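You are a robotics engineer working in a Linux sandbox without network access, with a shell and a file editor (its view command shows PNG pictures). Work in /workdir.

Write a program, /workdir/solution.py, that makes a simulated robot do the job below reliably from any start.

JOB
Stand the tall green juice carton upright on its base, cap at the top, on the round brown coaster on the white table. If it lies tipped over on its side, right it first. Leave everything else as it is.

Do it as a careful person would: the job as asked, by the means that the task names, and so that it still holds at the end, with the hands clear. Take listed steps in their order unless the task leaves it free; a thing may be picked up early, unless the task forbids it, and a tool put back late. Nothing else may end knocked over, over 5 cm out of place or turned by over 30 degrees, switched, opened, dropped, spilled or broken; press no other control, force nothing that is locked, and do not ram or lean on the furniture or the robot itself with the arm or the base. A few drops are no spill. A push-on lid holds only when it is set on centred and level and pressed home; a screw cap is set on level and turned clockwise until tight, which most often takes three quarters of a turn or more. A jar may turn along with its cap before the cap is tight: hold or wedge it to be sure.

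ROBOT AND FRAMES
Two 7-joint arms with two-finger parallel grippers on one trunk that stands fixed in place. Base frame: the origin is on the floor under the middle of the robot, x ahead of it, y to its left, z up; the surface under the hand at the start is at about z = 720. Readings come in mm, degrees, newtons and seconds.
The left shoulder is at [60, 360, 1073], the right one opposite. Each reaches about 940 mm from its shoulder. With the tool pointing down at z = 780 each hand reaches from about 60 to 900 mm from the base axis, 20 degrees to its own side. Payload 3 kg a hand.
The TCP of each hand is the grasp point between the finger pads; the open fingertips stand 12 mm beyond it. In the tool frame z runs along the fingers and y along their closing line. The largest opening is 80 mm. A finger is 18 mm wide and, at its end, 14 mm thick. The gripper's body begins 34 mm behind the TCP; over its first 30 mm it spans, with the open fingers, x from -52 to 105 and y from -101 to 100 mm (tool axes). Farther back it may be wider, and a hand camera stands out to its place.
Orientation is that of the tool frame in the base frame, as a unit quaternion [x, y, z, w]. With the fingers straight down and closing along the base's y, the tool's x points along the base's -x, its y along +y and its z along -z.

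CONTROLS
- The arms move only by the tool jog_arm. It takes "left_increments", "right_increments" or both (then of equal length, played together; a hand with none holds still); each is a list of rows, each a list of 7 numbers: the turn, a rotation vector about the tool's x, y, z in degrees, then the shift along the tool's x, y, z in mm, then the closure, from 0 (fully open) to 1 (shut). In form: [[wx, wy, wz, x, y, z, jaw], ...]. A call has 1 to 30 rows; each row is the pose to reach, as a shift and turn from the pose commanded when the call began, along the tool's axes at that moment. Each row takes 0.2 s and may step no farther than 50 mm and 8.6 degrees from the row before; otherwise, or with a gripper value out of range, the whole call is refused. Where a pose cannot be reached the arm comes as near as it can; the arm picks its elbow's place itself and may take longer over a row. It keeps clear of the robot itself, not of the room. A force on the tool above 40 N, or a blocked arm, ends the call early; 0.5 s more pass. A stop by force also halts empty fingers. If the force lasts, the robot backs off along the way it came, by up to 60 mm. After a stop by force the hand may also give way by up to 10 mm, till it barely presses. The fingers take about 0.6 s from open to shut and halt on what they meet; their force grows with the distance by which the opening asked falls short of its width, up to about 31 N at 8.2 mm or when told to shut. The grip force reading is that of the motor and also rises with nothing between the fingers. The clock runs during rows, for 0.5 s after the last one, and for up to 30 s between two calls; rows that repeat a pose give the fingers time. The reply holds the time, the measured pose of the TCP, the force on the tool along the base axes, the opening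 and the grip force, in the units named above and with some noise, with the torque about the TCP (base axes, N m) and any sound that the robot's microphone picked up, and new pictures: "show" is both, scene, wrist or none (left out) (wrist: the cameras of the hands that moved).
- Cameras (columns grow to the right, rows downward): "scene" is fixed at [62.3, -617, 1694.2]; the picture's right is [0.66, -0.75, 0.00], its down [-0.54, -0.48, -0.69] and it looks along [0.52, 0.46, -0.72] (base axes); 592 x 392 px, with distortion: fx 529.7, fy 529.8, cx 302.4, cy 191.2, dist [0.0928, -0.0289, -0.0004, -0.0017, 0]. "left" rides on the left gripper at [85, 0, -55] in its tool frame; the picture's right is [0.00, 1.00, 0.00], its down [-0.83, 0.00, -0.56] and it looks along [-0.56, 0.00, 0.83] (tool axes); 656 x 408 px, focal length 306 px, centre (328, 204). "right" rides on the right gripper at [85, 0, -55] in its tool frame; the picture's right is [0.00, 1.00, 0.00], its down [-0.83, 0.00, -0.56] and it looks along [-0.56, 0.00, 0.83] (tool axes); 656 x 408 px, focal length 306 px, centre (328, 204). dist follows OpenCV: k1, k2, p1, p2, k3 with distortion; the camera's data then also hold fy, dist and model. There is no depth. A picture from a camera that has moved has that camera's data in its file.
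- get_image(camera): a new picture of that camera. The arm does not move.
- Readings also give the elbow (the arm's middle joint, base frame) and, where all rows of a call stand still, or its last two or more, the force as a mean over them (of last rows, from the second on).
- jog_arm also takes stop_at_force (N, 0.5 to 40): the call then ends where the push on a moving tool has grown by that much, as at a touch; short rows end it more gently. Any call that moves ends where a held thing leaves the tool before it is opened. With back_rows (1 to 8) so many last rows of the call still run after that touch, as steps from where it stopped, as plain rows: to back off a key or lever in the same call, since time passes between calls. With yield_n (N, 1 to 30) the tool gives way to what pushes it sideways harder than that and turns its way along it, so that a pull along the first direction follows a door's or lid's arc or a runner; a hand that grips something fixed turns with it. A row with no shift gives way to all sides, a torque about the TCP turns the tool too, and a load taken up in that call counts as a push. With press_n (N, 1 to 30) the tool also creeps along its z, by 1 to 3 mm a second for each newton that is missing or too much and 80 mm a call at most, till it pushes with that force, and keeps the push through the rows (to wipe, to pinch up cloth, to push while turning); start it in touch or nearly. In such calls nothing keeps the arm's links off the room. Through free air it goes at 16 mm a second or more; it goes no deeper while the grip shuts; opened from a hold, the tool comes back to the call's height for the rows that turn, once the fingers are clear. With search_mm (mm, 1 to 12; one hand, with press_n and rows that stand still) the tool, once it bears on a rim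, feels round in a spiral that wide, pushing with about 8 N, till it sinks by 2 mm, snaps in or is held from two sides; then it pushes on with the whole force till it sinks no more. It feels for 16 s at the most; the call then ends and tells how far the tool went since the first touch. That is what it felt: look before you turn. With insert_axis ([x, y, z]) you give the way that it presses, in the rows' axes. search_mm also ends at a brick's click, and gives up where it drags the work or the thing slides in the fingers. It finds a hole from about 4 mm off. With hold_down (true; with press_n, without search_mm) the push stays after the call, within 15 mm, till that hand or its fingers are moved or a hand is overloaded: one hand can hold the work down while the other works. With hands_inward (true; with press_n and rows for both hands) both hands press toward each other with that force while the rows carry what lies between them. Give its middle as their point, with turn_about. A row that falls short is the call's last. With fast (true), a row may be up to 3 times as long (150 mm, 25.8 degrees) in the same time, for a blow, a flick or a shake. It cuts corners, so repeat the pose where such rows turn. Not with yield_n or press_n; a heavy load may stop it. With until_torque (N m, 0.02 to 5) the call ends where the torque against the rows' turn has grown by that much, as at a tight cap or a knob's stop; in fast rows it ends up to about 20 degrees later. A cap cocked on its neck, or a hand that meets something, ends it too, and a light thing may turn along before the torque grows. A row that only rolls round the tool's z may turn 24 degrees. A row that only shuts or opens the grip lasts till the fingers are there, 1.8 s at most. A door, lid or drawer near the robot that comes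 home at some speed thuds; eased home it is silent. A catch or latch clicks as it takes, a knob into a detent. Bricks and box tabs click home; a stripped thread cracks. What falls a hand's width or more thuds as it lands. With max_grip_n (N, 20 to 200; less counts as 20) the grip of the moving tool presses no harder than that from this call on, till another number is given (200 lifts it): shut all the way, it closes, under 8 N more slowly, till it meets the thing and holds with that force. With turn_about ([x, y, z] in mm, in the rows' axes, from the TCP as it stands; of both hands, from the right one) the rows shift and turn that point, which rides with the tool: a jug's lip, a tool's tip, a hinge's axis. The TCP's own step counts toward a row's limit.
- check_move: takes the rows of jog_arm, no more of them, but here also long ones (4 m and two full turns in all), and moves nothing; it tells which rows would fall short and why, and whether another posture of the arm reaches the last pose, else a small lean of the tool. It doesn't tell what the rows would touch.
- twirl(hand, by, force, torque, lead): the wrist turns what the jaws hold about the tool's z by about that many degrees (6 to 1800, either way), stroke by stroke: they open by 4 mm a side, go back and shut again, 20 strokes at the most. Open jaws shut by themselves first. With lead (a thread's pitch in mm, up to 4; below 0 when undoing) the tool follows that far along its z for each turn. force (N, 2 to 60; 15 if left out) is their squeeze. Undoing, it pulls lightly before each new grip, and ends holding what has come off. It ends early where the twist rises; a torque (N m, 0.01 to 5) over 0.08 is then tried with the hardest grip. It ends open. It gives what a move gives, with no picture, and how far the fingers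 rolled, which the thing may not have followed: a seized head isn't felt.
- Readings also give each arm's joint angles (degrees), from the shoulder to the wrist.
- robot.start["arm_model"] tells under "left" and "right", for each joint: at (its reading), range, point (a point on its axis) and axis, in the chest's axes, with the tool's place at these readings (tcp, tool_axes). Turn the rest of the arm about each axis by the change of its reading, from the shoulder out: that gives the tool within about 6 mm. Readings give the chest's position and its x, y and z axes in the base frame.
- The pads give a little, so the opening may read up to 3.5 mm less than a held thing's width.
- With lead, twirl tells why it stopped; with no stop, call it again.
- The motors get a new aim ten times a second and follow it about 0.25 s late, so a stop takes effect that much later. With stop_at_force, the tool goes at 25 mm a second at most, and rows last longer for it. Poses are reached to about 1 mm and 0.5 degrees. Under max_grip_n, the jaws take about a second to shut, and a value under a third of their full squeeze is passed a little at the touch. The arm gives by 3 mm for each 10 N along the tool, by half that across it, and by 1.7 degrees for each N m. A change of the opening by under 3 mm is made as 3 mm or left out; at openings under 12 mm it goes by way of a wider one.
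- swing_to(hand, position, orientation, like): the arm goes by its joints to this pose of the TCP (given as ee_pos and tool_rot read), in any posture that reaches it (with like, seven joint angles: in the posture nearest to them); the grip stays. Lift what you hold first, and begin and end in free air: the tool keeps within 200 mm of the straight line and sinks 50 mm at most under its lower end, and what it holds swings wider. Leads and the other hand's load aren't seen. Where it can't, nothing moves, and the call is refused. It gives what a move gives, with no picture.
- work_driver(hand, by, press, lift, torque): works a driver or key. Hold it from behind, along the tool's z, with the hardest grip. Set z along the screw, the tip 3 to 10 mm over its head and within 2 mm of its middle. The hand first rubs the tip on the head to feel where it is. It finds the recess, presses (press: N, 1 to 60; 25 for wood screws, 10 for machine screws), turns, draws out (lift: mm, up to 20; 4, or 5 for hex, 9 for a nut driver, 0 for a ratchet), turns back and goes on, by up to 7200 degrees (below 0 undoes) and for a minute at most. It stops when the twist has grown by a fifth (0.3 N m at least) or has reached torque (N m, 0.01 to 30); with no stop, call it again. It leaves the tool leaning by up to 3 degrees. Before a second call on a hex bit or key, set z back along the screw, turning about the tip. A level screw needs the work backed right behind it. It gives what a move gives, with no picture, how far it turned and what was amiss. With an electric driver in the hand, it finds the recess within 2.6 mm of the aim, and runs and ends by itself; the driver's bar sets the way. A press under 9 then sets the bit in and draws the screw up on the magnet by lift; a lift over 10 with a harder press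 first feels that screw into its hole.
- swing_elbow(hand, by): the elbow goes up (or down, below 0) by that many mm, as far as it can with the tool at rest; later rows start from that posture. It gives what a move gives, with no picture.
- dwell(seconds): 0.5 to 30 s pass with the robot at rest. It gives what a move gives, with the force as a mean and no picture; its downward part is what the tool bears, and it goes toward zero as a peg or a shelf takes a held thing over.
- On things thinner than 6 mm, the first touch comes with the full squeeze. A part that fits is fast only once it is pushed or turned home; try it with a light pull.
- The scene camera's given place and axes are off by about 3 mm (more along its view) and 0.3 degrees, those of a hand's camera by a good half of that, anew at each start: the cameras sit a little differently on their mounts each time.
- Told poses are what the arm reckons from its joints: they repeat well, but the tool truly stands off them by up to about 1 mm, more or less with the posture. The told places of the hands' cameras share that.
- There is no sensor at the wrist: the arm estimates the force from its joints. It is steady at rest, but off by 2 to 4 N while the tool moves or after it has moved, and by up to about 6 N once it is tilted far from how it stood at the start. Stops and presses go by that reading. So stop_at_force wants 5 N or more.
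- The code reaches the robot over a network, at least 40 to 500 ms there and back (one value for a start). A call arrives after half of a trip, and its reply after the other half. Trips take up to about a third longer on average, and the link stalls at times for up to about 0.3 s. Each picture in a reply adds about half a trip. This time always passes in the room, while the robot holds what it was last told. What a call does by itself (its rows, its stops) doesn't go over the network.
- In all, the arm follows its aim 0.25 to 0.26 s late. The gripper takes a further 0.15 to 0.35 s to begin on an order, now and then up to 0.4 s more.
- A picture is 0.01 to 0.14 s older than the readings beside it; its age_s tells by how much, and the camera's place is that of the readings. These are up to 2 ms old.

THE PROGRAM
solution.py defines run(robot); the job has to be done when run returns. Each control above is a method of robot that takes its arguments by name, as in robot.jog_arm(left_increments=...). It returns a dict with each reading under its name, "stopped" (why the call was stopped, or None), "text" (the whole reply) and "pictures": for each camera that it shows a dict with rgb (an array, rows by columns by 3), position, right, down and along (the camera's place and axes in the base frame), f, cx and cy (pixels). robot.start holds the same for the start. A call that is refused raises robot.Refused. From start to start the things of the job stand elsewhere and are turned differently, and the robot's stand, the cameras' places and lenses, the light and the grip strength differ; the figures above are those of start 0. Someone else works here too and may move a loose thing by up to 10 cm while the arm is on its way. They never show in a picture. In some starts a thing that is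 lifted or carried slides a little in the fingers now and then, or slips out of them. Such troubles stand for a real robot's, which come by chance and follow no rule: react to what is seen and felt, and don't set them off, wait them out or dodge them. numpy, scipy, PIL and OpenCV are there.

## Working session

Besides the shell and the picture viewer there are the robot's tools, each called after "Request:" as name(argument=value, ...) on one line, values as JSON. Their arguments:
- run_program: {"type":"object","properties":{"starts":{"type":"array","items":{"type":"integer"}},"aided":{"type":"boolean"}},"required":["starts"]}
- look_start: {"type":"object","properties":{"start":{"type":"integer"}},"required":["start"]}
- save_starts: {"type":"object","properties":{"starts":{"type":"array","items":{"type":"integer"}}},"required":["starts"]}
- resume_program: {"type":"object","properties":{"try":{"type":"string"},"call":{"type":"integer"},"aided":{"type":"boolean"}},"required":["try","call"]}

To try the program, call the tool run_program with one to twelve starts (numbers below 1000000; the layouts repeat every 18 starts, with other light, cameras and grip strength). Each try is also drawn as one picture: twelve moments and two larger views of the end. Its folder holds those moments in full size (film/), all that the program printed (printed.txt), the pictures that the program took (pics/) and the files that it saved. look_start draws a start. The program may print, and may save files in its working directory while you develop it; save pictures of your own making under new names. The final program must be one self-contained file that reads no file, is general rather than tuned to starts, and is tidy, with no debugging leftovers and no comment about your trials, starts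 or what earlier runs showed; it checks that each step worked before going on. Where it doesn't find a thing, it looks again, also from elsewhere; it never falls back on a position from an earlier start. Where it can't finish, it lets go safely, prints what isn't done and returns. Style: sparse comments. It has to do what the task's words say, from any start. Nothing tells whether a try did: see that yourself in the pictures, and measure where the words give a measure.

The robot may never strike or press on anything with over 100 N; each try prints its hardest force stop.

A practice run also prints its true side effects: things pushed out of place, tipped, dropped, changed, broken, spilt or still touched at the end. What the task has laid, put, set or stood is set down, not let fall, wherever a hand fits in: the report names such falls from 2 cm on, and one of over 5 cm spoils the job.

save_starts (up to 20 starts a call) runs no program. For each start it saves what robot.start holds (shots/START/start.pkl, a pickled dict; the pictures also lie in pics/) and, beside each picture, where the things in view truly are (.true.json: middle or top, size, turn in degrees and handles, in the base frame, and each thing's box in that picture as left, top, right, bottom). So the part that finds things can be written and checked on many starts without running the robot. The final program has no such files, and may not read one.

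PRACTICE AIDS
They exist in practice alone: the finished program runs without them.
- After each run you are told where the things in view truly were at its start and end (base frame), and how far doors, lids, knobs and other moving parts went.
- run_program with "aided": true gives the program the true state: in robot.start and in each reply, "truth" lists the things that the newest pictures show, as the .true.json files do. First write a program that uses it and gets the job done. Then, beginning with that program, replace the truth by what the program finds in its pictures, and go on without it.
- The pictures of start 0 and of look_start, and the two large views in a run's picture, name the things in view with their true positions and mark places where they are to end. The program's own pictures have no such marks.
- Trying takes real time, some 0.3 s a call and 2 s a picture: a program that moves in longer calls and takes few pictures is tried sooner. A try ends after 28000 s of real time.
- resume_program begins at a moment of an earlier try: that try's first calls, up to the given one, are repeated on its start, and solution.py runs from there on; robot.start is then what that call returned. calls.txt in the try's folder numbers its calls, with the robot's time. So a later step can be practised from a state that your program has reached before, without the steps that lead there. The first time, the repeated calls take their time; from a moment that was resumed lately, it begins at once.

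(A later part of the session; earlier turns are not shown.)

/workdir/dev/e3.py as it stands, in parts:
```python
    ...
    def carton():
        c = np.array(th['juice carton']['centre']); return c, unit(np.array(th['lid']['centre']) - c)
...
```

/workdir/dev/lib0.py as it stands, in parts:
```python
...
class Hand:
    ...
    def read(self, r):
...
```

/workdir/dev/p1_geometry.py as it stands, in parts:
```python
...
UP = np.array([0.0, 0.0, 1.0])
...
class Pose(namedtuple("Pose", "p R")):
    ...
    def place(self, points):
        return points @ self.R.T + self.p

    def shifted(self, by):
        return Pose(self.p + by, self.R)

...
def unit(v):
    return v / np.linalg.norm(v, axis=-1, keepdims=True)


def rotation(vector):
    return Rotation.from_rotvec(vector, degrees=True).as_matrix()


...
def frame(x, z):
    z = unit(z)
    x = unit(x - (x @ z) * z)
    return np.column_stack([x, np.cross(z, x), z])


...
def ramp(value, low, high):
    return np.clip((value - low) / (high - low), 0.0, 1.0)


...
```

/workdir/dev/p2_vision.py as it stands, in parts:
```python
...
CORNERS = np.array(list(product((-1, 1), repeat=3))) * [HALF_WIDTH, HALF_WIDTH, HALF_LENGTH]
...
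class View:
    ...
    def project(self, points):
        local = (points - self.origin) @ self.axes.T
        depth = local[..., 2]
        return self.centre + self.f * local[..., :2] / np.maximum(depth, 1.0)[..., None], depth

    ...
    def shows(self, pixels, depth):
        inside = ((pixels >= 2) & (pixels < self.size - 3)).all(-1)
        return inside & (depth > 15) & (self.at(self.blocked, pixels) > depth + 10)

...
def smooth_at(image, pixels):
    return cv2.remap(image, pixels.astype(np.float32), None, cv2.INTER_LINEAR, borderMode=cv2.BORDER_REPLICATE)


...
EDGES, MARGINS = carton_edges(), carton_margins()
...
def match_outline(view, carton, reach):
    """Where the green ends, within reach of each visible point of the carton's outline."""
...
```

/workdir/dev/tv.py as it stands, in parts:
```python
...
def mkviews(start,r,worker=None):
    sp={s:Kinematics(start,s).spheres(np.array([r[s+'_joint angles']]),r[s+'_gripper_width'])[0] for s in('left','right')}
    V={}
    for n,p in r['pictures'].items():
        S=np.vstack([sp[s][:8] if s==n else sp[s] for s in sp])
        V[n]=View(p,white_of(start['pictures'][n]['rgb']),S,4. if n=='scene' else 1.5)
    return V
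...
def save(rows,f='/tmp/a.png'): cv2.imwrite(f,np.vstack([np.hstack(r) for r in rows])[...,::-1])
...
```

```bash
cd /workdir; cat dev/p2_vision.py; cat dev/tv.py
```

```text
# ---------------------------------------------------------------- pictures

BALL = unit(np.array([d for d in product((-1.0, 0.0, 1.0), repeat=3) if any(d)]))
CORNERS = np.array(list(product((-1, 1), repeat=3))) * [HALF_WIDTH, HALF_WIDTH, HALF_LENGTH]
SIDES = np.array([[1.0, 0, 0], [0, 1, 0], [-1, 0, 0], [0, -1, 0]])


def white_of(rgb):
    """The colour of the white table, which fills most of a picture."""
    pixels = rgb.reshape(-1, 3)[::7].astype(float) + 1
    level = pixels.mean(1)
    pale = (level >= np.median(level)) & (np.ptp(pixels, axis=1) < 0.35 * level)
    return np.median(pixels[pale] if pale.any() else pixels, axis=0)


class View:
    """A picture as a pinhole camera sees it, with colour maps and the depth of what blocks it."""

    def __init__(self, picture, white, spheres, slack):
        self.origin = np.array(picture["position"], float)
        self.axes = np.array([picture["right"], picture["down"], picture["along"]], float)
        self.f, self.slack = picture["f"], slack
        self.centre = np.array([picture["cx"], picture["cy"]], float)
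        rgb = np.ascontiguousarray(picture["rgb"])
        if picture.get("dist") is not None:
            lens, pinhole = (np.array([[self.f, 0, self.centre[0]], [0, fy, self.centre[1]], [0, 0, 1]])
                             for fy in (picture.get("fy", self.f), self.f))
            rgb = cv2.undistort(rgb, lens, np.array(picture["dist"], float), None, pinhole)
        self.size = np.array(rgb.shape[1::-1])
        self.colour = np.log(cv2.GaussianBlur(rgb / white * white.mean(), (0, 0), 0.8) + 6).astype(np.float32)
        r, g, b = self.colour.transpose(2, 0, 1)
        self.green = ramp(np.minimum(g - r, g - b + 0.02), 0.05, 0.2) * ramp(b - r, -0.22, -0.1)
        self.red = ramp(r - g, 0.3, 0.5) * ramp(g - b, 0.25, 0.12)
        r, g, b = cv2.GaussianBlur(self.colour, (0, 0), 1.2).transpose(2, 0, 1)
        self.brown = ramp(r - g, 0.08, 0.15) * ramp(r - g, 0.55, 0.42) * ramp(g - b, 0.12, 0.22)
        self.blocked = np.full(rgb.shape[:2], 1e4, np.float32)
        for x, y, z, radius in spheres:
            self.block(BALL * radius * 1.05 + [x, y, z])

    def project(self, points):
        local = (points - self.origin) @ self.axes.T
        depth = local[..., 2]
        return self.centre + self.f * local[..., :2] / np.maximum(depth, 1.0)[..., None], depth

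    def outline(self, points):
        pixels, depth = self.project(points)
        mask = np.zeros(self.blocked.shape, np.uint8)
        if (depth > 10).sum() > 2:
            cv2.fillConvexPoly(mask, cv2.convexHull(pixels[depth > 10].round().astype(np.int32)), 1)
        return mask > 0

    def block(self, points):
        mask = self.outline(points)
        self.blocked[mask] = np.minimum(self.blocked[mask], self.project(points.mean(0))[1])

    def at(self, image, pixels):
        column, row = np.moveaxis(np.clip(pixels.round(), 0, self.size - 1).astype(int), -1, 0)
        return image[row, column]

    def shows(self, pixels, depth):
        inside = ((pixels >= 2) & (pixels < self.size - 3)).all(-1)
        return inside & (depth > 15) & (self.at(self.blocked, pixels) > depth + 10)

    def sample(self, image, points):
        pixels, depth = self.project(points)
        return self.at(image, pixels), self.shows(pixels, depth)


def smooth_at(image, pixels):
    return cv2.remap(image, pixels.astype(np.float32), None, cv2.INTER_LINEAR, borderMode=cv2.BORDER_REPLICATE)


# ---------------------------------------------------------------- the carton

def carton_edges():
    """Points along the carton's edges and bulges: place, direction and both faces' normals."""
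    rows = []
    for side in SIDES:
        across = np.cross(UP, side)
        lean = (HALF_WIDTH - HALF_EDGE) / HALF_EDGE
        for z in np.linspace(-0.92, 0.92, 17) * HALF_LENGTH:
            rows.append((HALF_EDGE * (side + across) + z * UP, UP, side + lean * across, across + lean * side))
            if abs(z) < 0.75 * HALF_LENGTH:
                rows.append((HALF_WIDTH * side + z * UP, UP, side + lean * across, side - lean * across))
        for end, t in product((-UP, UP), np.linspace(-0.8, 0.8, 8)):
            rows.append((HALF_EDGE * (side + t * across) + HALF_LENGTH * end, across, side, end))
    return np.array(rows).transpose(1, 0, 2)


def carton_margins():
    """Points on the margins of the four sides, which are green all round, and their normals."""
    rows = []
    for side in SIDES:
        across, face = np.cross(UP, side) * (HALF_EDGE - 2), side * HALF_EDGE
        rows += [(face + t * across + z * UP, side) for t, z in product((-1, 1), np.linspace(-105, 105, 8))]
        rows += [(face + t * across + z * UP, side) for t, z in product((-0.4, 0.4), (-106, 106))]
    return np.array(rows).transpose(1, 0, 2)


EDGES, MARGINS = carton_edges(), carton_margins()
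RESTING = np.array([30, 2.5, 30, 1.5, 20, 5.0])
STANDING = np.array([30, 30, 3.5, 1.5, 1.5, 25.0])
HELD = np.array([1.0, 12, 25, 12, 1.0, 1.0])


def is_upright(carton):
    return abs(carton.R[2, 2]) > 0.7


def lowest(carton):
    return carton.place(CORNERS)[:, 2].min()


def match_outline(view, carton, reach):
    """Where the green ends, within reach of each visible point of the carton's outline."""
    points = carton.place(EDGES[0])
    tangent, first, second = EDGES[1:] @ carton.R.T
    sight = view.origin - points
    pixels, depth = view.project(points)
    keep = ((first * sight).sum(1) * (second * sight).sum(1) < 0) & view.shows(pixels, depth)
    if not keep.any():
        return np.zeros((0, 3)), np.zeros((0, 3)), np.zeros(0)
    points, pixels, depth = points[keep], pixels[keep], depth[keep]
    outward = unit(np.cross(tangent[keep], sight[keep]))
    outward *= np.sign((outward * (first + second)[keep]).sum(1))[:, None]
    across = unit((outward @ view.axes.T)[:, :2])
    per_mm = ((view.project(points + 0.1 * outward)[0] - pixels) * across).sum(1) / 0.1
    offsets = np.linspace(-reach, reach, 61)
    line = pixels[:, None] + (per_mm[:, None] * offsets)[..., None] * across[:, None]
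    span = (np.maximum(1.5, 0.5 * per_mm)[:, None] * across)[:, None]
    inner, outer = smooth_at(view.green, line - span), smooth_at(view.green, line + span)
    light = np.exp(view.colour.mean(2))
    behind, before = smooth_at(light, line - span / 2), smooth_at(light, line + span / 2)
    contrast = np.abs(before - behind) / light.mean()
    score = (inner - outer) * (0.1 + contrast) * (1 - 0.4 * (offsets / reach) ** 2)
    score *= view.shows(line + span, depth[:, None])
    best, rows = score.argmax(1), np.arange(len(points))
    found = (score[rows, best] > 0.02) & ((inner - outer)[rows, best] > 0.2) & (best > 0) & (best < len(offsets) - 1)
    return points, outward, np.where(found, offsets[best], np.nan)


Fit = namedtuple("Fit", "pose hits misses")


def fit_carton(views, guess, spread):
    """Fits the outline in all views. spread: how far the guess may be off along and about its axes."""
    sigma = np.r_[spread, np.repeat([view.slack for view in views], 3)]
    state = np.zeros(len(sigma))

    def posed(view=None):
        shift = 0 if view is None else state[6 + 3 * view:9 + 3 * view]
        return (guess @ Pose(state[:3], rotation(state[3:6]))).shifted(shift)

    for reach in (18, 14, 10, 7, 5, 4, 4):
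        rows, misfits, noise = [np.zeros((0, len(state)))], [], []
        for i, view in enumerate(views):
            points, outward, offset = match_outline(view, posed(i), reach)
            J = np.zeros((len(points), len(state)))
            J[:, :3] = outward @ guess.R
            J[:, 3:6] = np.radians(np.cross(points - posed(i).p, outward) @ guess.R)
            J[:, 6 + 3 * i:9 + 3 * i] = outward
            rows.append(J)
            misfits.append(offset)
            noise.append(0.5 + np.linalg.norm(points - view.origin, axis=1) / view.f)
        J, misfit, noise = np.vstack(rows), np.concatenate(misfits), np.concatenate(noise)
        found = np.isfinite(misfit)
        J, misfit, noise = J[found], misfit[found], noise[found]
        step = np.zeros(len(state))
        for tolerance in (reach / 2, reach / 3, reach / 5, reach / 5):
            weight = 1 / (1 + ((misfit - J @ step) / tolerance) ** 2) ** 2 / noise ** 2
            step = np.linalg.solve((J.T * weight) @ J + np.diag(sigma ** -2.0), (J.T * weight) @ misfit - state / sigma ** 2)
        state += step
    hits = int((np.abs(misfit - J @ step) < 1.0 + noise).sum())
    return Fit(posed(), hits, len(found) - hits)


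def best_fit(views, guesses):
    fits = [fit_carton(views, guess, spread) for guess, spread in guesses]
    fit = max(fits, key=lambda f: f.hits - f.misses, default=None)
    return fit if fit and fit.hits >= 25 and fit.hits > 1.5 * fit.misses else None


def cap_evidence(views, carton):
    """Positive if the cap is at +z: the apple is printed near the base, cap and folded ears lie opposite."""
    def contrast(view, image, patch):
        (one, seen), (other, seen_too) = (view.sample(image, carton.place(patch * [1, 1, end])) for end in (1, -1))
        return ((one - other) * (seen & seen_too)).mean()

    total = 0.0
    cap = np.array(list(product((-9, 0, 9), (-9, 0, 9), (HALF_LENGTH + 11, HALF_LENGTH + 16))))
    for view in views:
        for side in SIDES:
            if unit(view.origin - carton.place(side * HALF_WIDTH)) @ carton.R @ side > 0.15:
                face, across = side * HALF_WIDTH, np.cross(UP, side)
                apple = np.array([face + t * across + z * UP for t, z in product((-12, 0, 12), (-70, -55, -40))])
                ear = np.array([face + t * across + z * UP for t, z in product((-5, 0, 5), (92, 97))])
                total += 2 * contrast(view, view.red, apple) + 0.7 * contrast(view, view.green, ear)
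        if abs(unit(view.origin - carton.p) @ carton.R[:, 2]) < 0.45:
            total += 0.7 * contrast(view, view.green, cap)
    return total


def likely_poses(views, count=8):
    """Lying and standing poses whose margins fall on green."""
    grid = np.array(list(product(*(np.arange(low, high, 12.0) for low, high in WORK_AREA.T))))
    distances = [cv2.distanceTransform((view.green < 0.5).astype(np.uint8), cv2.DIST_L2, 3) for view in views]

    def nearness(points, normals, scale):
        total = 0.0
        for view, distance in zip(views, distances):
            pixels, depth = view.project(points)
            seen = view.shows(pixels, depth) & (((view.origin - points) * normals).sum(-1) >= 0)
            total = total + seen * (2 * np.exp(-(view.at(distance, pixels) * depth / view.f / scale) ** 2) - 1)
        return total

    lying = [frame(bearing(yaw - 90), bearing(yaw)) for yaw in range(0, 180, 9)]
    standing = [frame(bearing(yaw), UP) for yaw in range(0, 90, 18)]
    scored = []
    for turns, height, spread in ((lying, HALF_WIDTH, RESTING), (standing, HALF_LENGTH + 3, STANDING)):
        centres = np.c_[grid, np.full(len(grid), TABLE + height)]
        centres = centres[nearness(centres, 0, 45) > 0]
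        for R in turns if len(centres) else ():
            points, normals = MARGINS @ R.T
            score = nearness(centres[:, None] + points, normals, 8).sum(1)
            scored += [(score[i], Pose(centres[i], R), spread) for i in np.argsort(-score)[:12]]
    chosen = []
    for _, pose, spread in sorted(scored, key=lambda entry: -entry[0]):
        if len(chosen) < count and all(max(np.divide(pose.gap(other), (20, 12))) > 1 for other, _ in chosen):
            chosen.append((pose, spread))
    return chosen


def find_carton(views):
    fit = best_fit(views, likely_poses(views))
    if fit is None:
        return None
    evidence = cap_evidence(views, fit.pose)
    if abs(evidence) < 0.4:
        return None
    return fit.pose if evidence > 0 else Pose(fit.pose.p, fit.pose.R * [-1, 1, -1])


# ---------------------------------------------------------------- the coaster and the rest of the table

def table_grid(step, height):
    x, y = np.meshgrid(*(np.arange(low, high, step) for low, high in WORK_AREA.T), indexing="ij")
    return np.stack([x, y, np.full(x.shape, TABLE + height)], axis=-1)


def find_coaster(views, carton):
    """The middle of a brown disc of the coaster's size, which may be partly hidden."""
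    grid = table_grid(2.0, COASTER_HEIGHT / 2)
    radius = np.hypot(*np.mgrid[-33:34, -33:34]) * 2.0 - COASTER_RADIUS
    inside, around = (ring / ring.sum() for ring in ((radius < -1) & (radius > -14), (radius > 1) & (radius < 14)))
    total = np.zeros(grid.shape[:2])
    for view in views:
        brown, seen = view.sample(view.brown, grid)
        if carton is not None:
            seen &= ~view.sample(view.outline(carton.place(CORNERS)), grid)[0]
        score = cv2.filter2D((2.0 * brown - 1) * seen, -1, inside) - 2 * cv2.filter2D(1.0 * brown * seen, -1, around)
        total += np.maximum(score, -0.1) / max(view.slack, 2.0) * 2.0
    peak = np.unravel_index(total.argmax(), total.shape)
    return grid[peak] * [1, 1, 0] + UP * (TABLE + COASTER_HEIGHT) if total[peak] > 0.2 else None

import pickle,glob,json,sys,time
src=open('p1_geometry.py').read()+open('p2_vision.py').read()
exec(src)
np.set_printoptions(suppress=True,precision=1,linewidth=200)
def mkviews(start,r,worker=None):
    sp={s:Kinematics(start,s).spheres(np.array([r[s+'_joint angles']]),r[s+'_gripper_width'])[0] for s in('left','right')}
    V={}
    for n,p in r['pictures'].items():
        S=np.vstack([sp[s][:8] if s==n else sp[s] for s in sp])
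        V[n]=View(p,white_of(start['pictures'][n]['rgb']),S,4. if n=='scene' else 1.5)
    return V
def draw(v,pose,k=None):
    im=np.clip((np.exp(v.colour)-6)*1.3,0,255).astype(np.uint8)
    im[v.blocked<1e4]//=2
    if pose is not None:
        P,o,off=match_outline(v,pose,4)
        for u,f in zip(v.project(P)[0],off): cv2.circle(im,tuple(int(x) for x in u.round()),1,(0,255,255) if abs(f)<2.5 else (255,0,0),-1)
        u=v.project(pose.place(np.array([0,0,125.])))[0]; cv2.circle(im,tuple(int(x) for x in u.round()),4,(255,255,0),1)
    if k is not None:
        for u in v.project(k+np.array([bearing(a)*50 for a in range(0,360,15)]))[0]: cv2.circle(im,tuple(int(x) for x in u.round()),1,(255,0,255),-1)
    return cv2.resize(im,(656,408))
def maps(v): return cv2.resize((np.dstack([np.maximum(v.red,v.brown*.6),np.maximum(v.green,v.brown*.4),v.blocked<1e4])*[255,255,90]).astype(np.uint8),(656,408))
def save(rows,f='/tmp/a.png'): cv2.imwrite(f,np.vstack([np.hstack(r) for r in rows])[...,::-1])
def err(pose,c,lid):
    if pose is None: return 'NONE'
    a=unit(np.array(lid)-c); e=pose.place(np.array([0,0,7.5]))-c
    n=max([s*pose.R[:,i] for i in(0,1) for s in(1,-1)],key=lambda v:v[2])
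    return f'{e} ang {np.degrees(np.arccos(np.clip(a@pose.R[:,2],-1,1))):.1f} roll {np.degrees(np.arctan2(np.cross(n,a)[2],n[2])) if abs(a[2])<.5 else 0:.1f}'
if __name__=='__main__':
    rows=[]
    for s in sorted(int(x.split('/')[-1]) for x in glob.glob('../shots/*')):
        d=pickle.load(open(f'../shots/{s}/start.pkl','rb'))
        th={t['name']:t for cam in ('scene','left','right') for t in json.load(open(f'../shots/{s}/pics/000_{cam}.true.json'))['things']}
        t=time.time(); V=mkviews(d,d); vs=list(V.values())
        pose=find_carton(vs); k=find_coaster(vs,pose); t=time.time()-t
        f=best_fit(vs,likely_poses(vs))
        c=np.array(th['juice carton']['centre'])
        print(s,err(pose,c,th['lid']['centre'] if 'lid' in th else c+[0,-115,0]),f and f[1:],f and round(cap_evidence(vs,f.pose),1),'coaster',None if k is None else (k-th['coaster']['centre'])[:2],'%.1fs'%t)
        if str(s) in sys.argv[1:]: rows+=[[draw(v,pose,k) for v in vs],[maps(v) for v in vs]]
    if rows: save(rows)
```

```bash
cd /workdir; cat dev/lib0.py; cat dev/e3.py; cat dev/mont.py; nproc; free -g
```

```text
import pickle
import numpy as np
import cv2
from scipy.spatial.transform import Rotation as Rot

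UP = np.array([0.0, 0.0, 1.0])

def unit(v):
    v = np.asarray(v, float)
    return v / np.linalg.norm(v)

def turn(axis, deg):
    return cv2.Rodrigues(unit(axis) * np.radians(deg))[0]

def frame(x, z):
    z = unit(z); x = unit(np.asarray(x, float) - np.dot(x, z) * z)
    return np.column_stack([x, np.cross(z, x), z])

class Kin:
    def __init__(self, start, side):
        m = start['arm_model'][side]
        o = np.array(start['chest position']); C = np.array(start['chest axes']).T
        self.q0 = np.array(m['at']); self.lo, self.hi = np.array(m['range']).T
        self.pt = np.array(m['point']) @ C.T + o
        self.ax = np.array([unit(a) for a in np.array(m['axis']) @ C.T])
        self.tcp = C @ m['tcp'] + o
        self.R0 = C @ Rot.from_matrix(np.array(m['tool_axes']).T).as_matrix()
    def fk(self, q):
        R = np.eye(3); t = np.zeros(3); P = []; A = []
        for p, a, d in zip(self.pt, self.ax, np.radians(q - self.q0)):
            P.append(R @ p + t); A.append(R @ a)
            J = cv2.Rodrigues(a * d)[0]
            t = t + R @ (p - J @ p); R = R @ J
        return R @ self.tcp + t, R @ self.R0, np.array(P), np.array(A)
    def ik(self, p, R, q, margin=3, n=150):
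        q = np.array(q, float)
        for i in range(n):
            pp, RR, P, A = self.fk(q)
            e = np.r_[p - pp, 200 * cv2.Rodrigues(R @ RR.T)[0].ravel()]
            if np.linalg.norm(e) < 0.2: break
            J = np.vstack([np.cross(A, pp - P).T, 200 * A.T])
            free = np.ones(7, bool)
            for _ in range(3):
                Jf = J * free
                dq = np.degrees(Jf.T @ np.linalg.solve(Jf @ Jf.T + 100 * np.eye(6), e))
                bad = ((q + dq > self.hi - margin) & (q >= self.hi - margin - 1e-6) | (q + dq < self.lo + margin) & (q <= self.lo + margin + 1e-6)) & free
                if not bad.any(): break
                free &= ~bad
            dq *= min(1, 12 / max(1e-9, np.abs(dq).max()))
            q = np.clip(q + dq, self.lo + margin, self.hi - margin)
        return q, np.linalg.norm(e)

class Hand:
    def __init__(self, robot, side):
        self.robot, self.side = robot, side
        self.kin = Kin(robot.start, side); self.jaw = 0.0
        self.read(robot.start)
    def read(self, r):
        s = self.side
        self.p = np.array(r[s + '_ee_pos'], float)
        self.R = Rot.from_quat(r[s + '_tool_rot']).as_matrix()
        self.q = np.array(r[s + '_joint angles'], float)
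        self.width = r[s + '_gripper_width']; self.grip = r[s + '_grasp_force']
        self.force = np.array(r[s + '_wrist_force']); self.torque = np.array(r[s + '_torque'])
        self.last = r
        return r
    def rows(self, p, R, mm=30, deg=7):
        d = self.R.T @ (np.asarray(p) - self.p); w = Rot.from_matrix(self.R.T @ R).as_rotvec(degrees=True)
        n = int(max(1, np.ceil(np.linalg.norm(d) / mm), np.ceil(np.linalg.norm(w) / deg)))
        return [[*map(float, w * k / n), *map(float, d * k / n), self.jaw] for k in range(1, n + 1)]
    def jog(self, rows, **kw):
        r = self.read(self.robot.jog_arm(**{self.side + '_increments': rows}, **kw))
        self.log(r)
        return r
    def log(self, r):
        print(self.side, 't=%.1f' % r['time_s'], self.p, 'z', self.R[:, 2].round(2), 'q', self.q, 'w', self.width, self.grip, 'F', self.force, 'T', self.torque, r['stopped'])
    def go(self, p, R, mm=30, deg=7, **kw):
        while True:
            rows = self.rows(p, R, mm, deg)
            if len(rows) <= 30: return self.jog(rows, **kw)
            r = self.jog(rows[:20])
            if r['stopped']: return r
    def setjaw(self, jaw, **kw):
        self.jaw = jaw
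        return self.jog([[0, 0, 0, 0, 0, 0, jaw]] * 3, **kw)

LOG = []
TXT = open('txt.txt', 'w')
def out(*a): print(*a, file=TXT, flush=True)

def run(robot):
    np.set_printoptions(suppress=True, precision=2, linewidth=200)
    try:
        job(robot)
    finally:
        pickle.dump(LOG, open('log.pkl', 'wb'))

def job(robot):
    L, H = Hand(robot, 'left'), Hand(robot, 'right')
    th = {}
    def note(r, tag):
        for t in r.get('truth', []):
            if 'centre' in t: th[t['name']] = t
        LOG.append((tag, {k: v for k, v in r.items()}))
        out('  ', tag, [(n, th[n]['centre'], th[n]['tilt']) for n in ('juice carton', 'lid', 'coaster') if n in th], [l for l in r['text'].split('\n') if 'sound' in l or 'hear' in l])
    def look(tag):
        rows = lambda h: [[0, 0, 0, 0, 0, 0, h.jaw]]
        r = robot.jog_arm(left_increments=rows(L), right_increments=rows(H), show='wrist')
        L.read(r); H.read(r); note(r, tag)
    def carton():
        c = np.array(th['juice carton']['centre']); return c, unit(np.array(th['lid']['centre']) - c)
    def watch(t):
        d = unit([0.35, -1, 0])
        L.go([t[0] - 230 * d[0] - 40, t[1] - 230 * d[1], 1040], frame(-d, -UP + 0.1 * d))
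    note(robot.start, 'start')
    out(robot.check_move(right_increments=[[0,0,0,-100,0,0,0],[0,0,0,-600,0,0,0],[0,0,0,-100,0,0,0]]))
    T = np.radians(20)
    def tool(a, n):
        return frame(-a, -n * np.cos(T) - a * np.sin(T))
    for attempt in range(2):
        c, a = carton(); k = np.array(th['coaster']['centre'])
        watch([min(c[0] - 60, 700), c[1] + 60])
        for i in range(3):
            n = unit(UP - a[2] * a)
            if th['juice carton']['tilt'] == 88: n = turn(a, -9 if a[1] < 0 else 9) @ n; n[0] = abs(n[0])
            g = c + n * 11 - 3 * a
            H.go(g + n * 140, tool(a, n)); look('above')
            c2, a = carton()
            if np.linalg.norm(c2 - c) < 3: break
            c = c2
        H.go(g + n * 55, tool(a, n)); look('near')
        if np.linalg.norm(carton()[0] - c) > 3: continue
        H.go(g, tool(a, n), stop_at_force=10); look('around')
        H.setjaw(1.0, max_grip_n=200)
        H.go(H.p + UP * 30, H.R, mm=8); look('lifted')
        if H.width < 60: H.setjaw(0.0); H.go(H.p + UP * 110, H.R); look('lost'); continue
        k = np.array(th['coaster']['centre'])
        spot = np.array([min(c[0] - 130, 620), -120])
        psi0 = np.degrees(np.arctan2(a[1], a[0])); psi1 = 108
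        def pose(xy, psi, phi, clear=30):
            hd = np.array([np.cos(np.radians(psi)), np.sin(np.radians(psi)), 0]); s, co = np.sin(np.radians(phi)), np.cos(np.radians(phi))
            a = hd * co + UP * s; n = -hd * s + UP * co
            z = 720 + clear + 113.5 * s + 34.5 * co
            return np.array([*xy, z]) + 11 * n, tool(a, n)
        def follow(poses):
            rows = []
            for p, R in poses:
                rows.append([*map(float, Rot.from_matrix(H.R.T @ R).as_rotvec(degrees=True)), *map(float, H.R.T @ (p - H.p)), H.jaw])
            return H.jog(rows)
        watch(k)
        r = H.go(*pose(spot, psi0, 0), mm=15, deg=3); look('spot')
        if H.width > 60 and not r['stopped']:
            r = follow([pose(spot, p, 0) for p in np.linspace(psi0, psi1, 31)[1:]]); look('yawed')
        if H.width > 60 and not r['stopped']:
            r = follow([pose(spot, psi1, p) for p in np.linspace(0, 45, 13)[1:]]); look('half')
        if H.width > 60 and not r['stopped']:
            r = follow([pose(spot, psi1, p) for p in np.linspace(45, 90, 13)[1:]]); look('up')
        if H.width > 60 and not r['stopped']:
            k = np.array(th['coaster']['centre'])
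            r = H.go(*pose(k[:2], psi1, 90, 25), mm=15); look('hover')
        if H.width < 60 or r['stopped']:
            H.setjaw(0.0); H.go(H.p + UP * 60 - 60 * H.R[:, 2], H.R); look('lost'); return
        k = np.array(th['coaster']['centre'])
        H.go(*pose(k[:2], psi1, 90, 15), mm=15)
        if np.linalg.norm(H.p - pose(k[:2], psi1, 90, 15)[0]) > 5: print('short'); return
        H.go(H.p - UP * 20, H.R, mm=1, stop_at_force=8)
        H.log(H.read(robot.dwell(seconds=0.5))); look('down')
        H.setjaw(0.0)
        H.go(H.p - H.R[:, 2] * 70, H.R, mm=10); look('back')
        H.go(H.p - H.R[:, 2] * 60 + UP * 90, H.R); look('end')
        return
import sys,cv2,numpy as np
out=sys.argv[1]; cols=int(sys.argv[2]); fs=sys.argv[3:]
ims=[]
for f in fs:
    i=cv2.resize(cv2.imread(f),(656,408)); cv2.putText(i,'/'.join(f.split('/')[-3::2]),(5,18),0,0.5,(0,255,255),1); ims.append(i)
while len(ims)%cols: ims.append(ims[0]*0)
cv2.imwrite(out,np.vstack([np.hstack(ims[i:i+cols]) for i in range(0,len(ims),cols)]))
2
               total        used        free      shared  buff/cache   available
Mem:               3           0           3           0           0           3
Swap:              0           0           0
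```

```bash
cd /workdir/dev; python3 tv.py 9 13
```

```text
0 [-2.2 -1.5  1.3] ang 1.3 roll 0.1 (99, 49) -4.8 coaster [ 0. -1.] 2.2s
1 [-1.  -2.7  1.4] ang 0.8 roll 0.8 (114, 71) -4.3 coaster [ 1. -2.] 2.2s
2 [-0.2 -0.8  0.9] ang 0.6 roll 0.5 (119, 79) -5.2 coaster [1. 0.] 2.2s
3 [-3.1 -1.3 -0.6] ang 1.2 roll -0.4 (108, 64) -4.0 coaster [-3.  2.] 2.5s
4 [-1.5 -2.7  0.5] ang 0.8 roll -0.2 (118, 66) -5.5 coaster [ 0. -2.] 1.9s
5 [-3.4 -0.6  2. ] ang 1.1 roll 0.8 (103, 67) -5.2 coaster [-1.  0.] 2.2s
6 [-1.8 -2.3  0.8] ang 1.0 roll -0.0 (126, 64) -6.5 coaster [ 0. -2.] 2.2s
7 [-2.7 -0.5  1.3] ang 0.8 roll 0.2 (134, 58) -6.3 coaster [-2.  0.] 2.2s
8 [-1.9 -0.7  1.5] ang 1.3 roll 0.5 (123, 63) -5.4 coaster [0. 1.] 2.4s
9 NONE None None coaster [-1. -1.] 2.0s
10 [-1.8 -3.   0.4] ang 1.2 roll -0.9 (130, 52) -3.9 coaster [-3. -1.] 2.1s
11 [-3.1  0.   2.2] ang 0.0 roll 0.6 (101, 32) -4.2 coaster [0. 1.] 1.9s
12 [ 1.3 -2.2 -0.1] ang 0.6 roll 0.2 (104, 63) -4.8 coaster [ 2. -2.] 2.1s
13 NONE None None coaster [-2.  1.] 1.9s
14 NONE None None coaster [1. 0.] 1.9s
15 NONE None None coaster [ 0. -2.] 2.2s
16 [-4.  -6.5  2.8] ang 1.0 roll -0.3 (129, 66) -5.1 coaster [-1. -1.] 2.8s
17 [ 0.4 -2.8 -0. ] ang 0.5 roll -2.8 (102, 52) -3.0 coaster [ 1. -2.] 2.3s
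```

View /tmp/a.png

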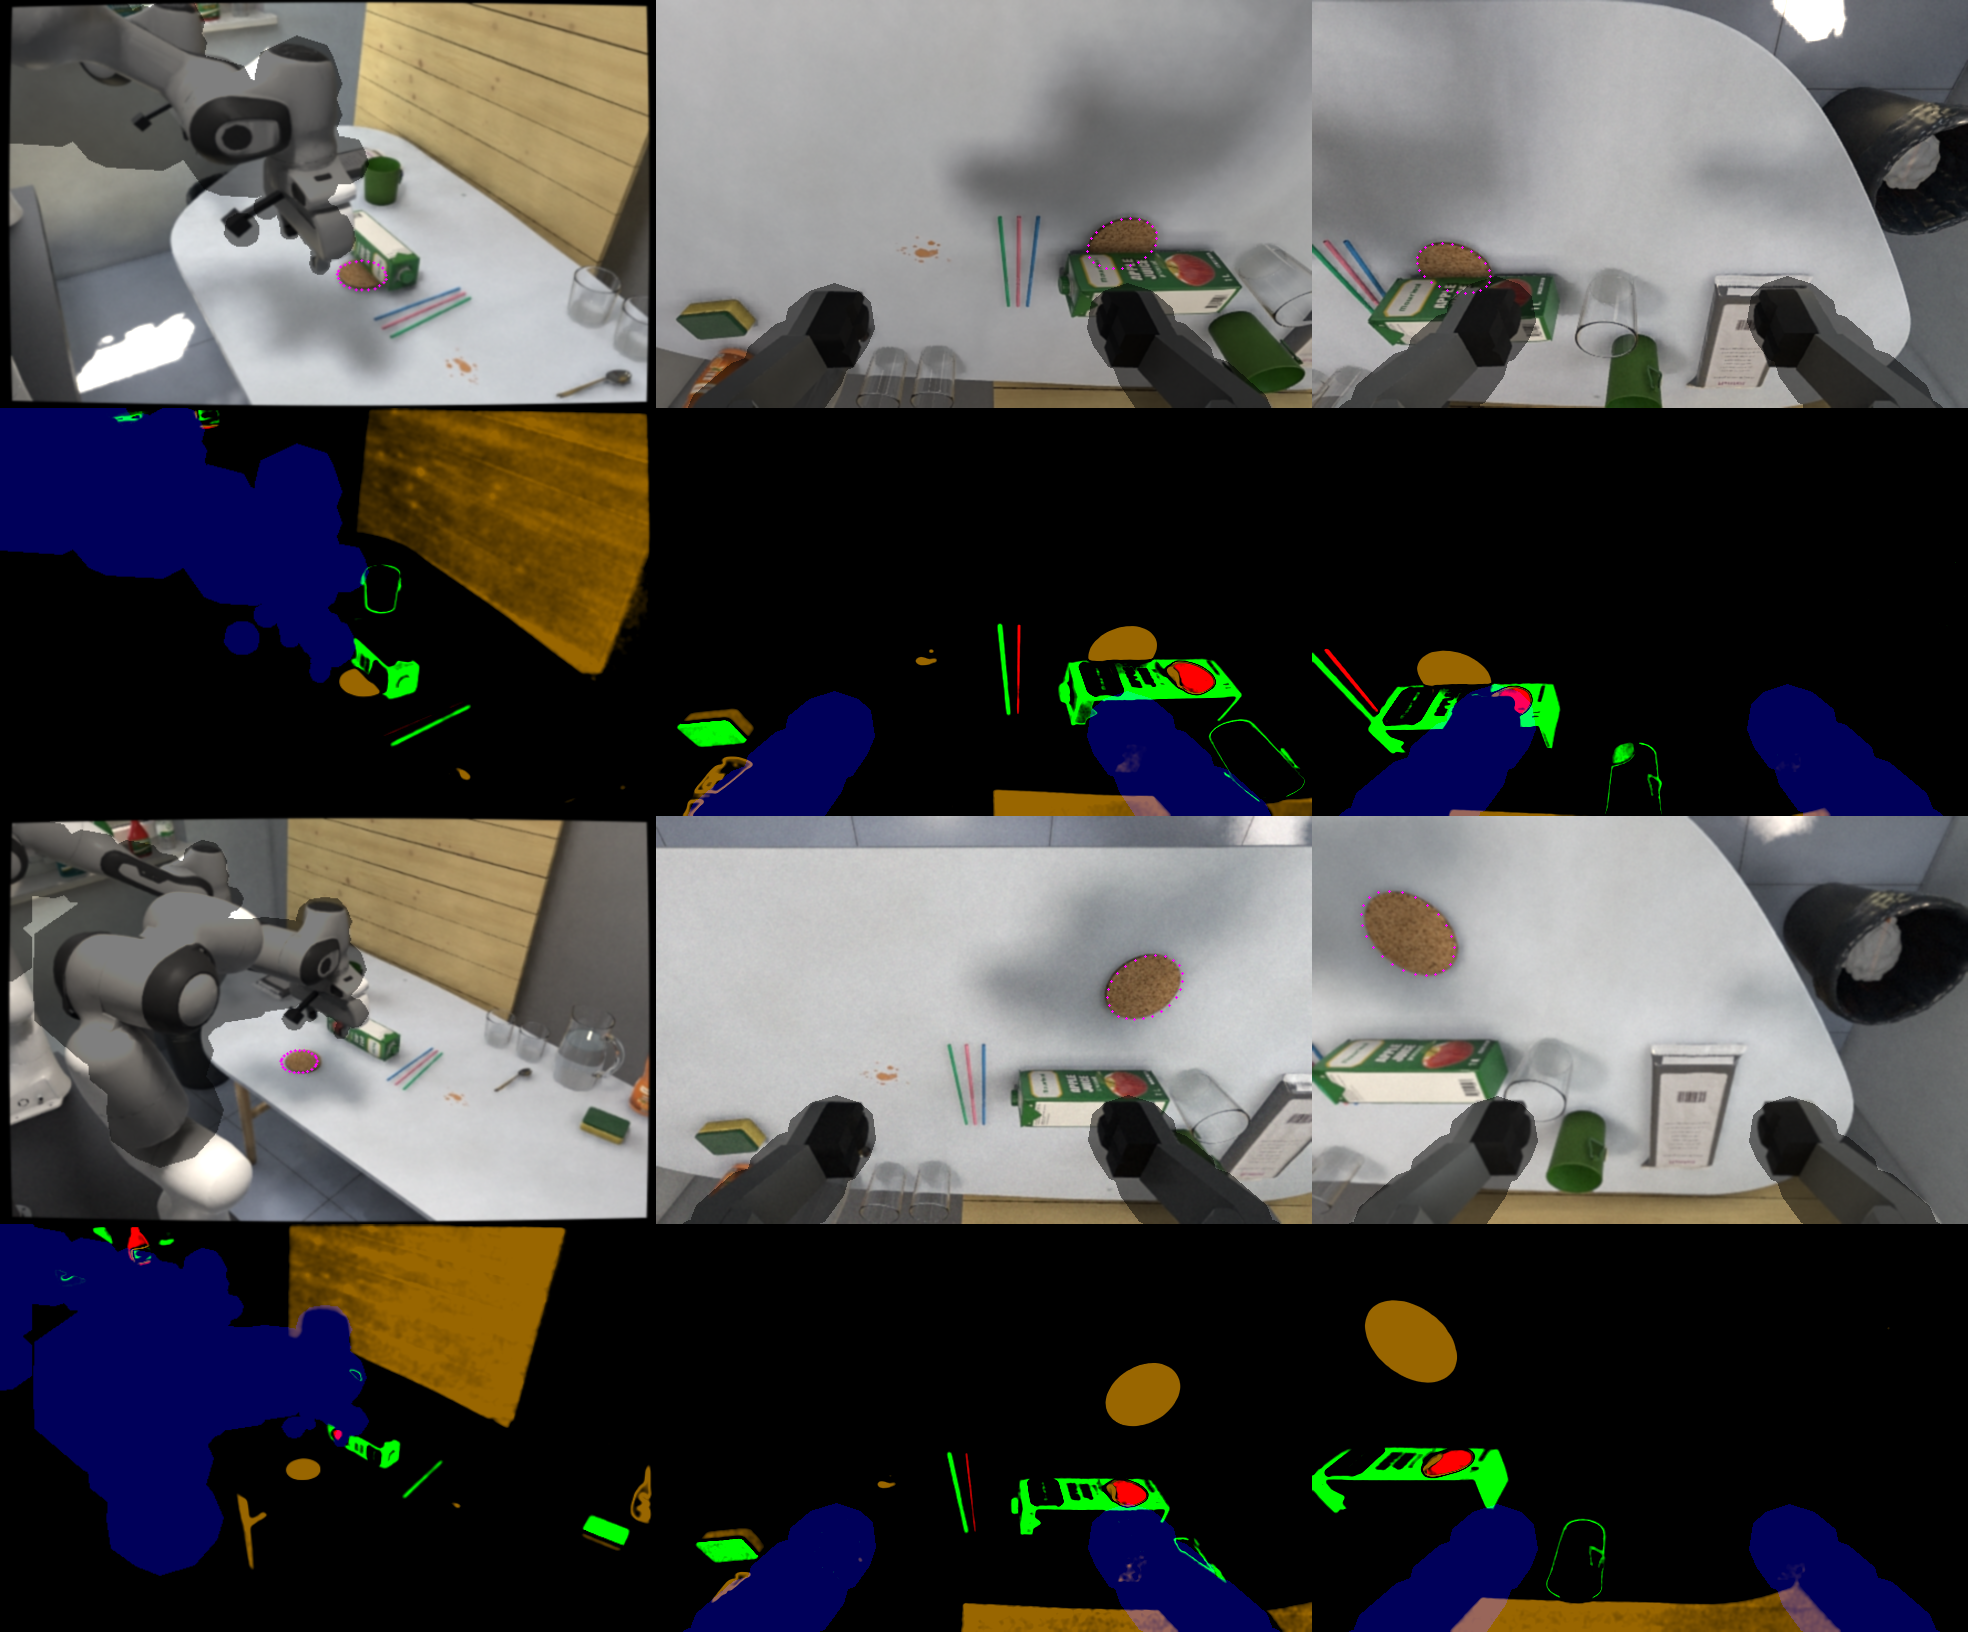

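```bash
cd /workdir/dev; cat > z1.py <<'E'
from tv import *
rows=[]
def crop(v,pose,im):
    u=v.project(pose.place(CORNERS))[0]; lo=np.maximum(u.min(0)-15,0).astype(int); hi=np.minimum(u.max(0)+15,v.size).astype(int)
    s=min(640/(hi-lo)[0],330/(hi-lo)[1]); c=cv2.resize(im[lo[1]:hi[1],lo[0]:hi[0]],None,fx=s,fy=s,interpolation=cv2.INTER_CUBIC)
    P,o,off=match_outline(v,pose,4)
    for p,f in zip(v.project(P)[0],off): cv2.circle(c,tuple(int(x) for x in ((p-lo+.5)*s).round()),2,(0,255,255) if abs(f)<2.5 else (255,0,0),-1)
    out=np.zeros((330,640,3),np.uint8); out[:c.shape[0],:c.shape[1]]=c[:330,:640]; return out
for s in (13,14,2):
    d=pickle.load(open(f'../shots/{s}/start.pkl','rb'))
    th={t['name']:t for cam in ('scene','left','right') for t in json.load(open(f'../shots/{s}/pics/000_{cam}.true.json'))['things']}
    V=mkviews(d,d); c=np.array(th['juice carton']['centre']); a=np.array([0,-1.,0])
    pose=Pose(c-7.5*a,frame(UP,a))
    rows.append([crop(v,pose,np.clip((np.exp(v.colour)-6)*1.2,0,255).astype(np.uint8)) for v in V.values()])
save(rows)
E
python3 z1.py
```

```text
(no output)
```

View /tmp/a.png

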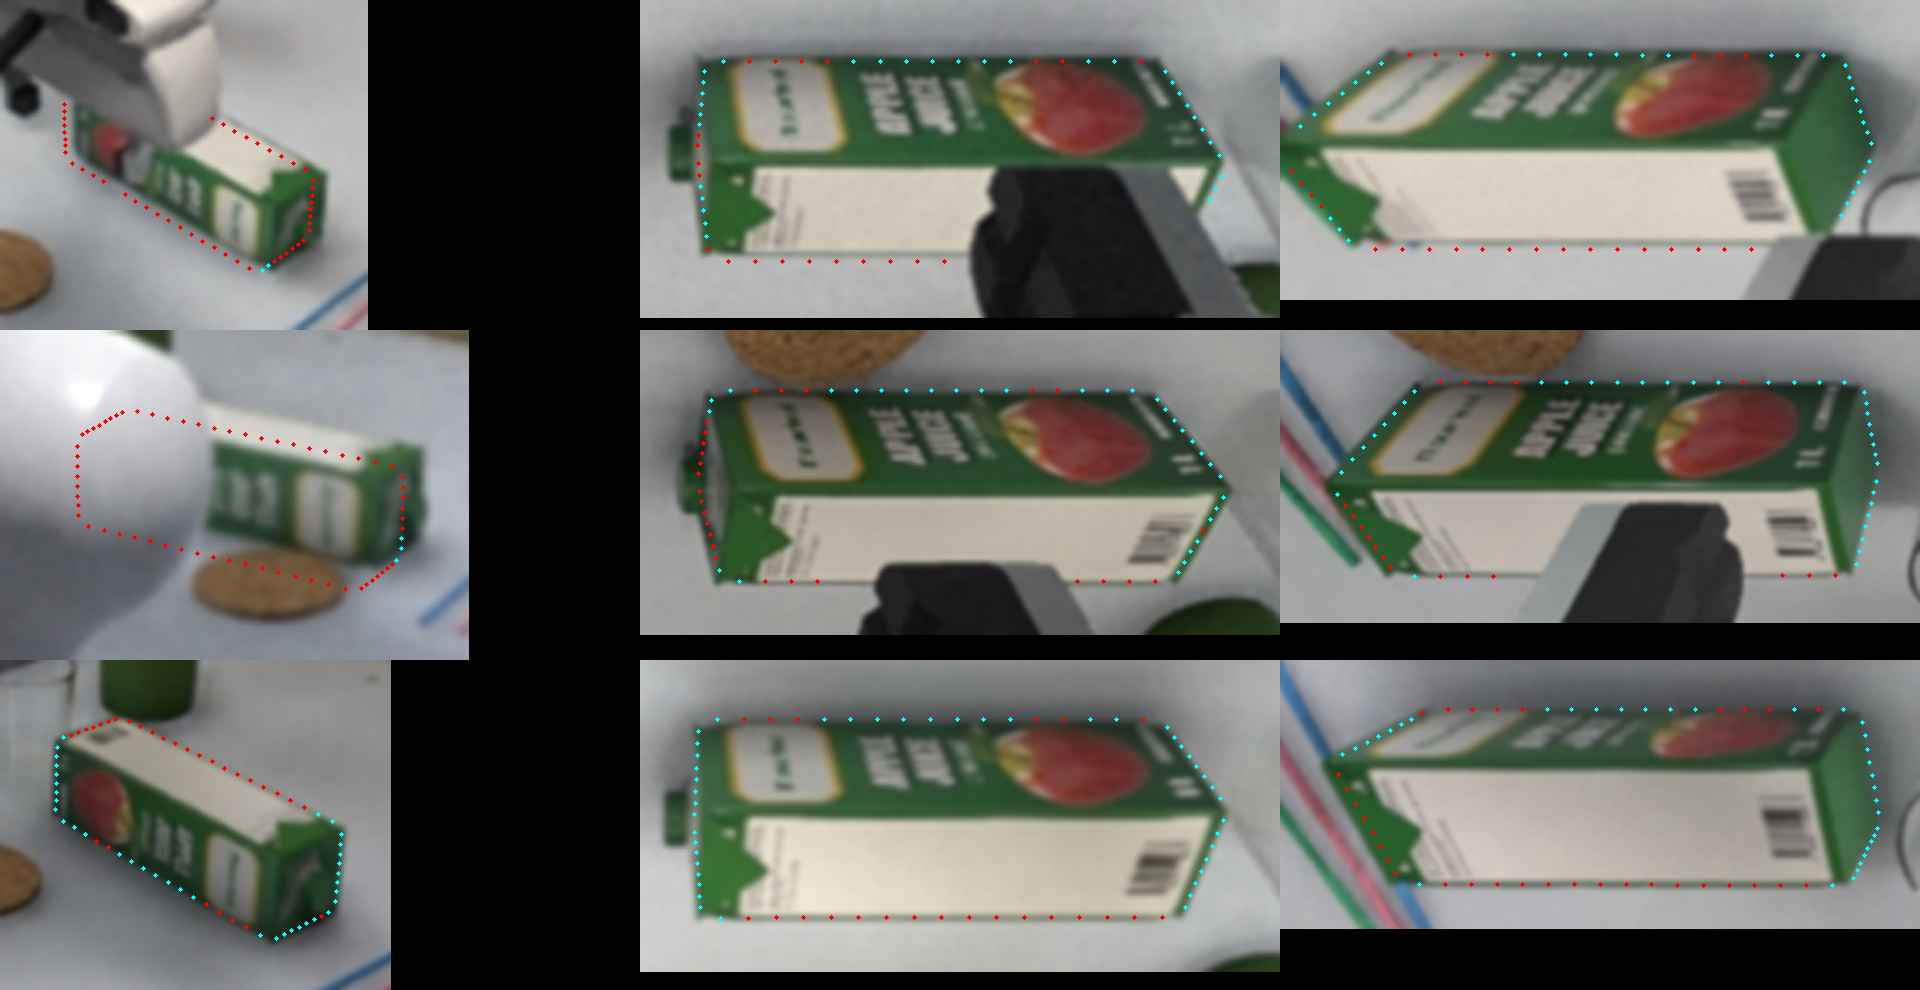

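```bash
cd /workdir/dev; python3 - <<'E'
s=open('p2_vision.py').read()
old=s[s.index('def match_outline'):s.index('def cap_evidence')]
new='''def match_outline(view, carton, reach):
    """The edge found within reach of each visible point of the outline, and how sure it is.

    Where the green margin is too thin to show its colour, it still shows as a dark line.
    """
    points = carton.place(EDGES[0])
    tangent, first, second = EDGES[1:] @ carton.R.T
    sight = view.origin - points
    pixels, depth = view.project(points)
    keep = ((first * sight).sum(1) * (second * sight).sum(1) < 0) & view.shows(pixels, depth)
    if not keep.any():
        return np.zeros((0, 3)), np.zeros((0, 3)), np.zeros(0), np.zeros(0)
    points, pixels, depth = points[keep], pixels[keep], depth[keep]
    outward = unit(np.cross(tangent[keep], sight[keep]))
    outward *= np.sign((outward * (first + second)[keep]).sum(1))[:, None]
    across = unit((outward @ view.axes.T)[:, :2])
    per_mm = ((view.project(points + 0.1 * outward)[0] - pixels) * across).sum(1) / 0.1
    offsets = np.linspace(-reach, reach, 61)
    line = pixels[:, None] + (per_mm[:, None] * offsets)[..., None] * across[:, None]
    span = (np.maximum(1.5, 0.5 * per_mm)[:, None] * across)[:, None]
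    fading = smooth_at(view.green, line - span) - smooth_at(view.green, line + span)
    rise = smooth_at(view.light, line + span / 2) - smooth_at(view.light, line - span / 2)
    fall = smooth_at(view.light, line - 2.5 * span) - smooth_at(view.light, line - span / 2)
    green_edge, dark_line = fading > 0.2, (rise > 0.025) & (fall > 0.02)
    score = np.where(green_edge, fading * (0.1 + np.abs(rise)), 0) + np.where(dark_line, 0.15 * rise, 0)
    score *= (1 - 0.4 * (offsets / reach) ** 2) * view.shows(line + span, depth[:, None])
    best, rows = score.argmax(1), np.arange(len(points))
    found = (score[rows, best] > 0) & (best > 0) & (best < len(offsets) - 1)
    return points, outward, offsets[best], found * np.where(green_edge[rows, best], 1.0, 0.5)


Fit = namedtuple("Fit", "pose hits misses")


def fit_carton(views, guess, spread):
    """Fits the outline in all views. spread: how far the guess may be off along and about its axes."""
    sigma = np.r_[spread, np.repeat([view.slack for view in views], 3)]
    state = np.zeros(len(sigma))

    def posed(view=None):
        shift = 0 if view is None else state[6 + 3 * view:9 + 3 * view]
        return (guess @ Pose(state[:3], rotation(state[3:6]))).shifted(shift)

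    for reach in (18, 14, 10, 7, 5, 4, 4):
        matches = []
        for i, view in enumerate(views):
            points, outward, offset, sure = match_outline(view, posed(i), reach)
            J = np.zeros((len(points), len(state)))
            J[:, :3] = outward @ guess.R
            J[:, 3:6] = np.radians(np.cross(points - posed(i).p, outward) @ guess.R)
            J[:, 6 + 3 * i:9 + 3 * i] = outward
            matches.append((J, offset, sure, 0.5 + np.linalg.norm(points - view.origin, axis=1) / view.f))
        J, offset, sure, noise = map(np.concatenate, zip(*matches))
        step = np.zeros(len(state))
        for tolerance in (reach / 2, reach / 3, reach / 5, reach / 5):
            weighted = J.T * (sure / noise / (1 + ((offset - J @ step) / tolerance) ** 2)) ** 2
            step = np.linalg.solve(weighted @ J + np.diag(sigma ** -2.0), weighted @ offset - state / sigma ** 2)
        state += step
    sure = sure * (np.abs(offset - J @ step) < 1.0 + noise)
    return Fit(posed(), int((sure == 1).sum()), int((sure == 0).sum()))


def best_fit(views, guesses):
    fits = [fit_carton(views, guess, spread) for guess, spread in guesses]
    fit = max(fits, key=lambda f: f.hits - f.misses, default=None)
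    return fit if fit and fit.hits >= 25 and fit.hits > 1.5 * fit.misses else None


'''
s=s.replace(old,new)
s=s.replace("""        self.green = ramp(""","""        self.light = np.exp(self.colour.mean(2)) / np.float32(white.mean())
        self.green = ramp(""")
open('p2_vision.py','w').write(s)
t=open('tv.py').read()
t=t.replace("P,o,off=match_outline(v,pose,4)","P,o,off,su=match_outline(v,pose,4)").replace("for u,f in zip(v.project(P)[0],off):","for u,f,q in zip(v.project(P)[0],off,su):").replace("(0,255,255) if abs(f)<2.5 else (255,0,0)","(255,0,0) if abs(f)>2.5 or q==0 else (0,255,255) if q==1 else (255,255,0)").replace("4. if n=='scene'","7. if n=='scene'")
open('tv.py','w').write(t)
E
python3 tv.py 14 15
```

```text
0 [-1.9 -1.4  1.5] ang 1.2 roll -0.0 (98, 6) -4.7 coaster [ 0. -1.] 1.4s
1 [-2.1 -5.6  2.2] ang 0.7 roll 0.2 (116, 16) -3.5 coaster [ 1. -2.] 1.5s
2 [-0.3 -0.8  1.5] ang 0.6 roll -0.2 (127, 14) -5.3 coaster [1. 0.] 1.7s
3 [-3.  -1.2 -0.5] ang 1.2 roll 0.5 (108, 8) -4.2 coaster [-3.  2.] 1.2s
4 [-1.7 -2.6  0.7] ang 0.8 roll -0.4 (130, 13) -5.7 coaster [ 0. -2.] 1.2s
5 [-3.2 -0.5  2. ] ang 1.1 roll 0.5 (102, 18) -5.3 coaster [-1.  0.] 1.4s
6 [-2.2 -2.5  0.9] ang 0.9 roll -0.4 (127, 10) -6.5 coaster [ 0. -2.] 1.7s
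7 [-2.5 -2.1  1.7] ang 0.5 roll -0.4 (138, 6) -5.4 coaster [-2.  0.] 1.8s
8 [-1.6 -1.   1.6] ang 1.1 roll 0.6 (124, 9) -5.3 coaster [0. 1.] 1.5s
9 [-0.5 -2.1 -3.6] ang 1.8 roll -2.7 (93, 32) -1.8 coaster [1. 1.] 1.6s
10 [-1.9 -3.1  0.6] ang 1.1 roll -0.7 (132, 21) -3.9 coaster [-3. -1.] 1.2s
11 [-2.8 -0.   2.4] ang 0.3 roll 0.7 (101, 9) -4.4 coaster [0. 1.] 1.5s
12 [ 1.2 -2.3 -0.1] ang 0.8 roll 0.4 (107, 10) -4.9 coaster [ 2. -2.] 1.8s
13 [-1.6 -0.3 -0.5] ang 0.8 roll 0.8 (110, 8) -3.2 coaster [-2.  1.] 1.6s
14 NONE None None coaster [1. 0.] 1.5s
15 [-0.  -1.2  0.6] ang 0.5 roll 0.3 (115, 23) -3.6 coaster [ 0. -2.] 1.2s
16 [-4.  -5.9  2.7] ang 0.7 roll -0.4 (131, 17) -5.1 coaster [-3. -1.] 1.4s
17 [ 0.2 -5.6  0.1] ang 1.2 roll -3.7 (101, 24) -3.1 coaster [ 1. -2.] 1.5s
```

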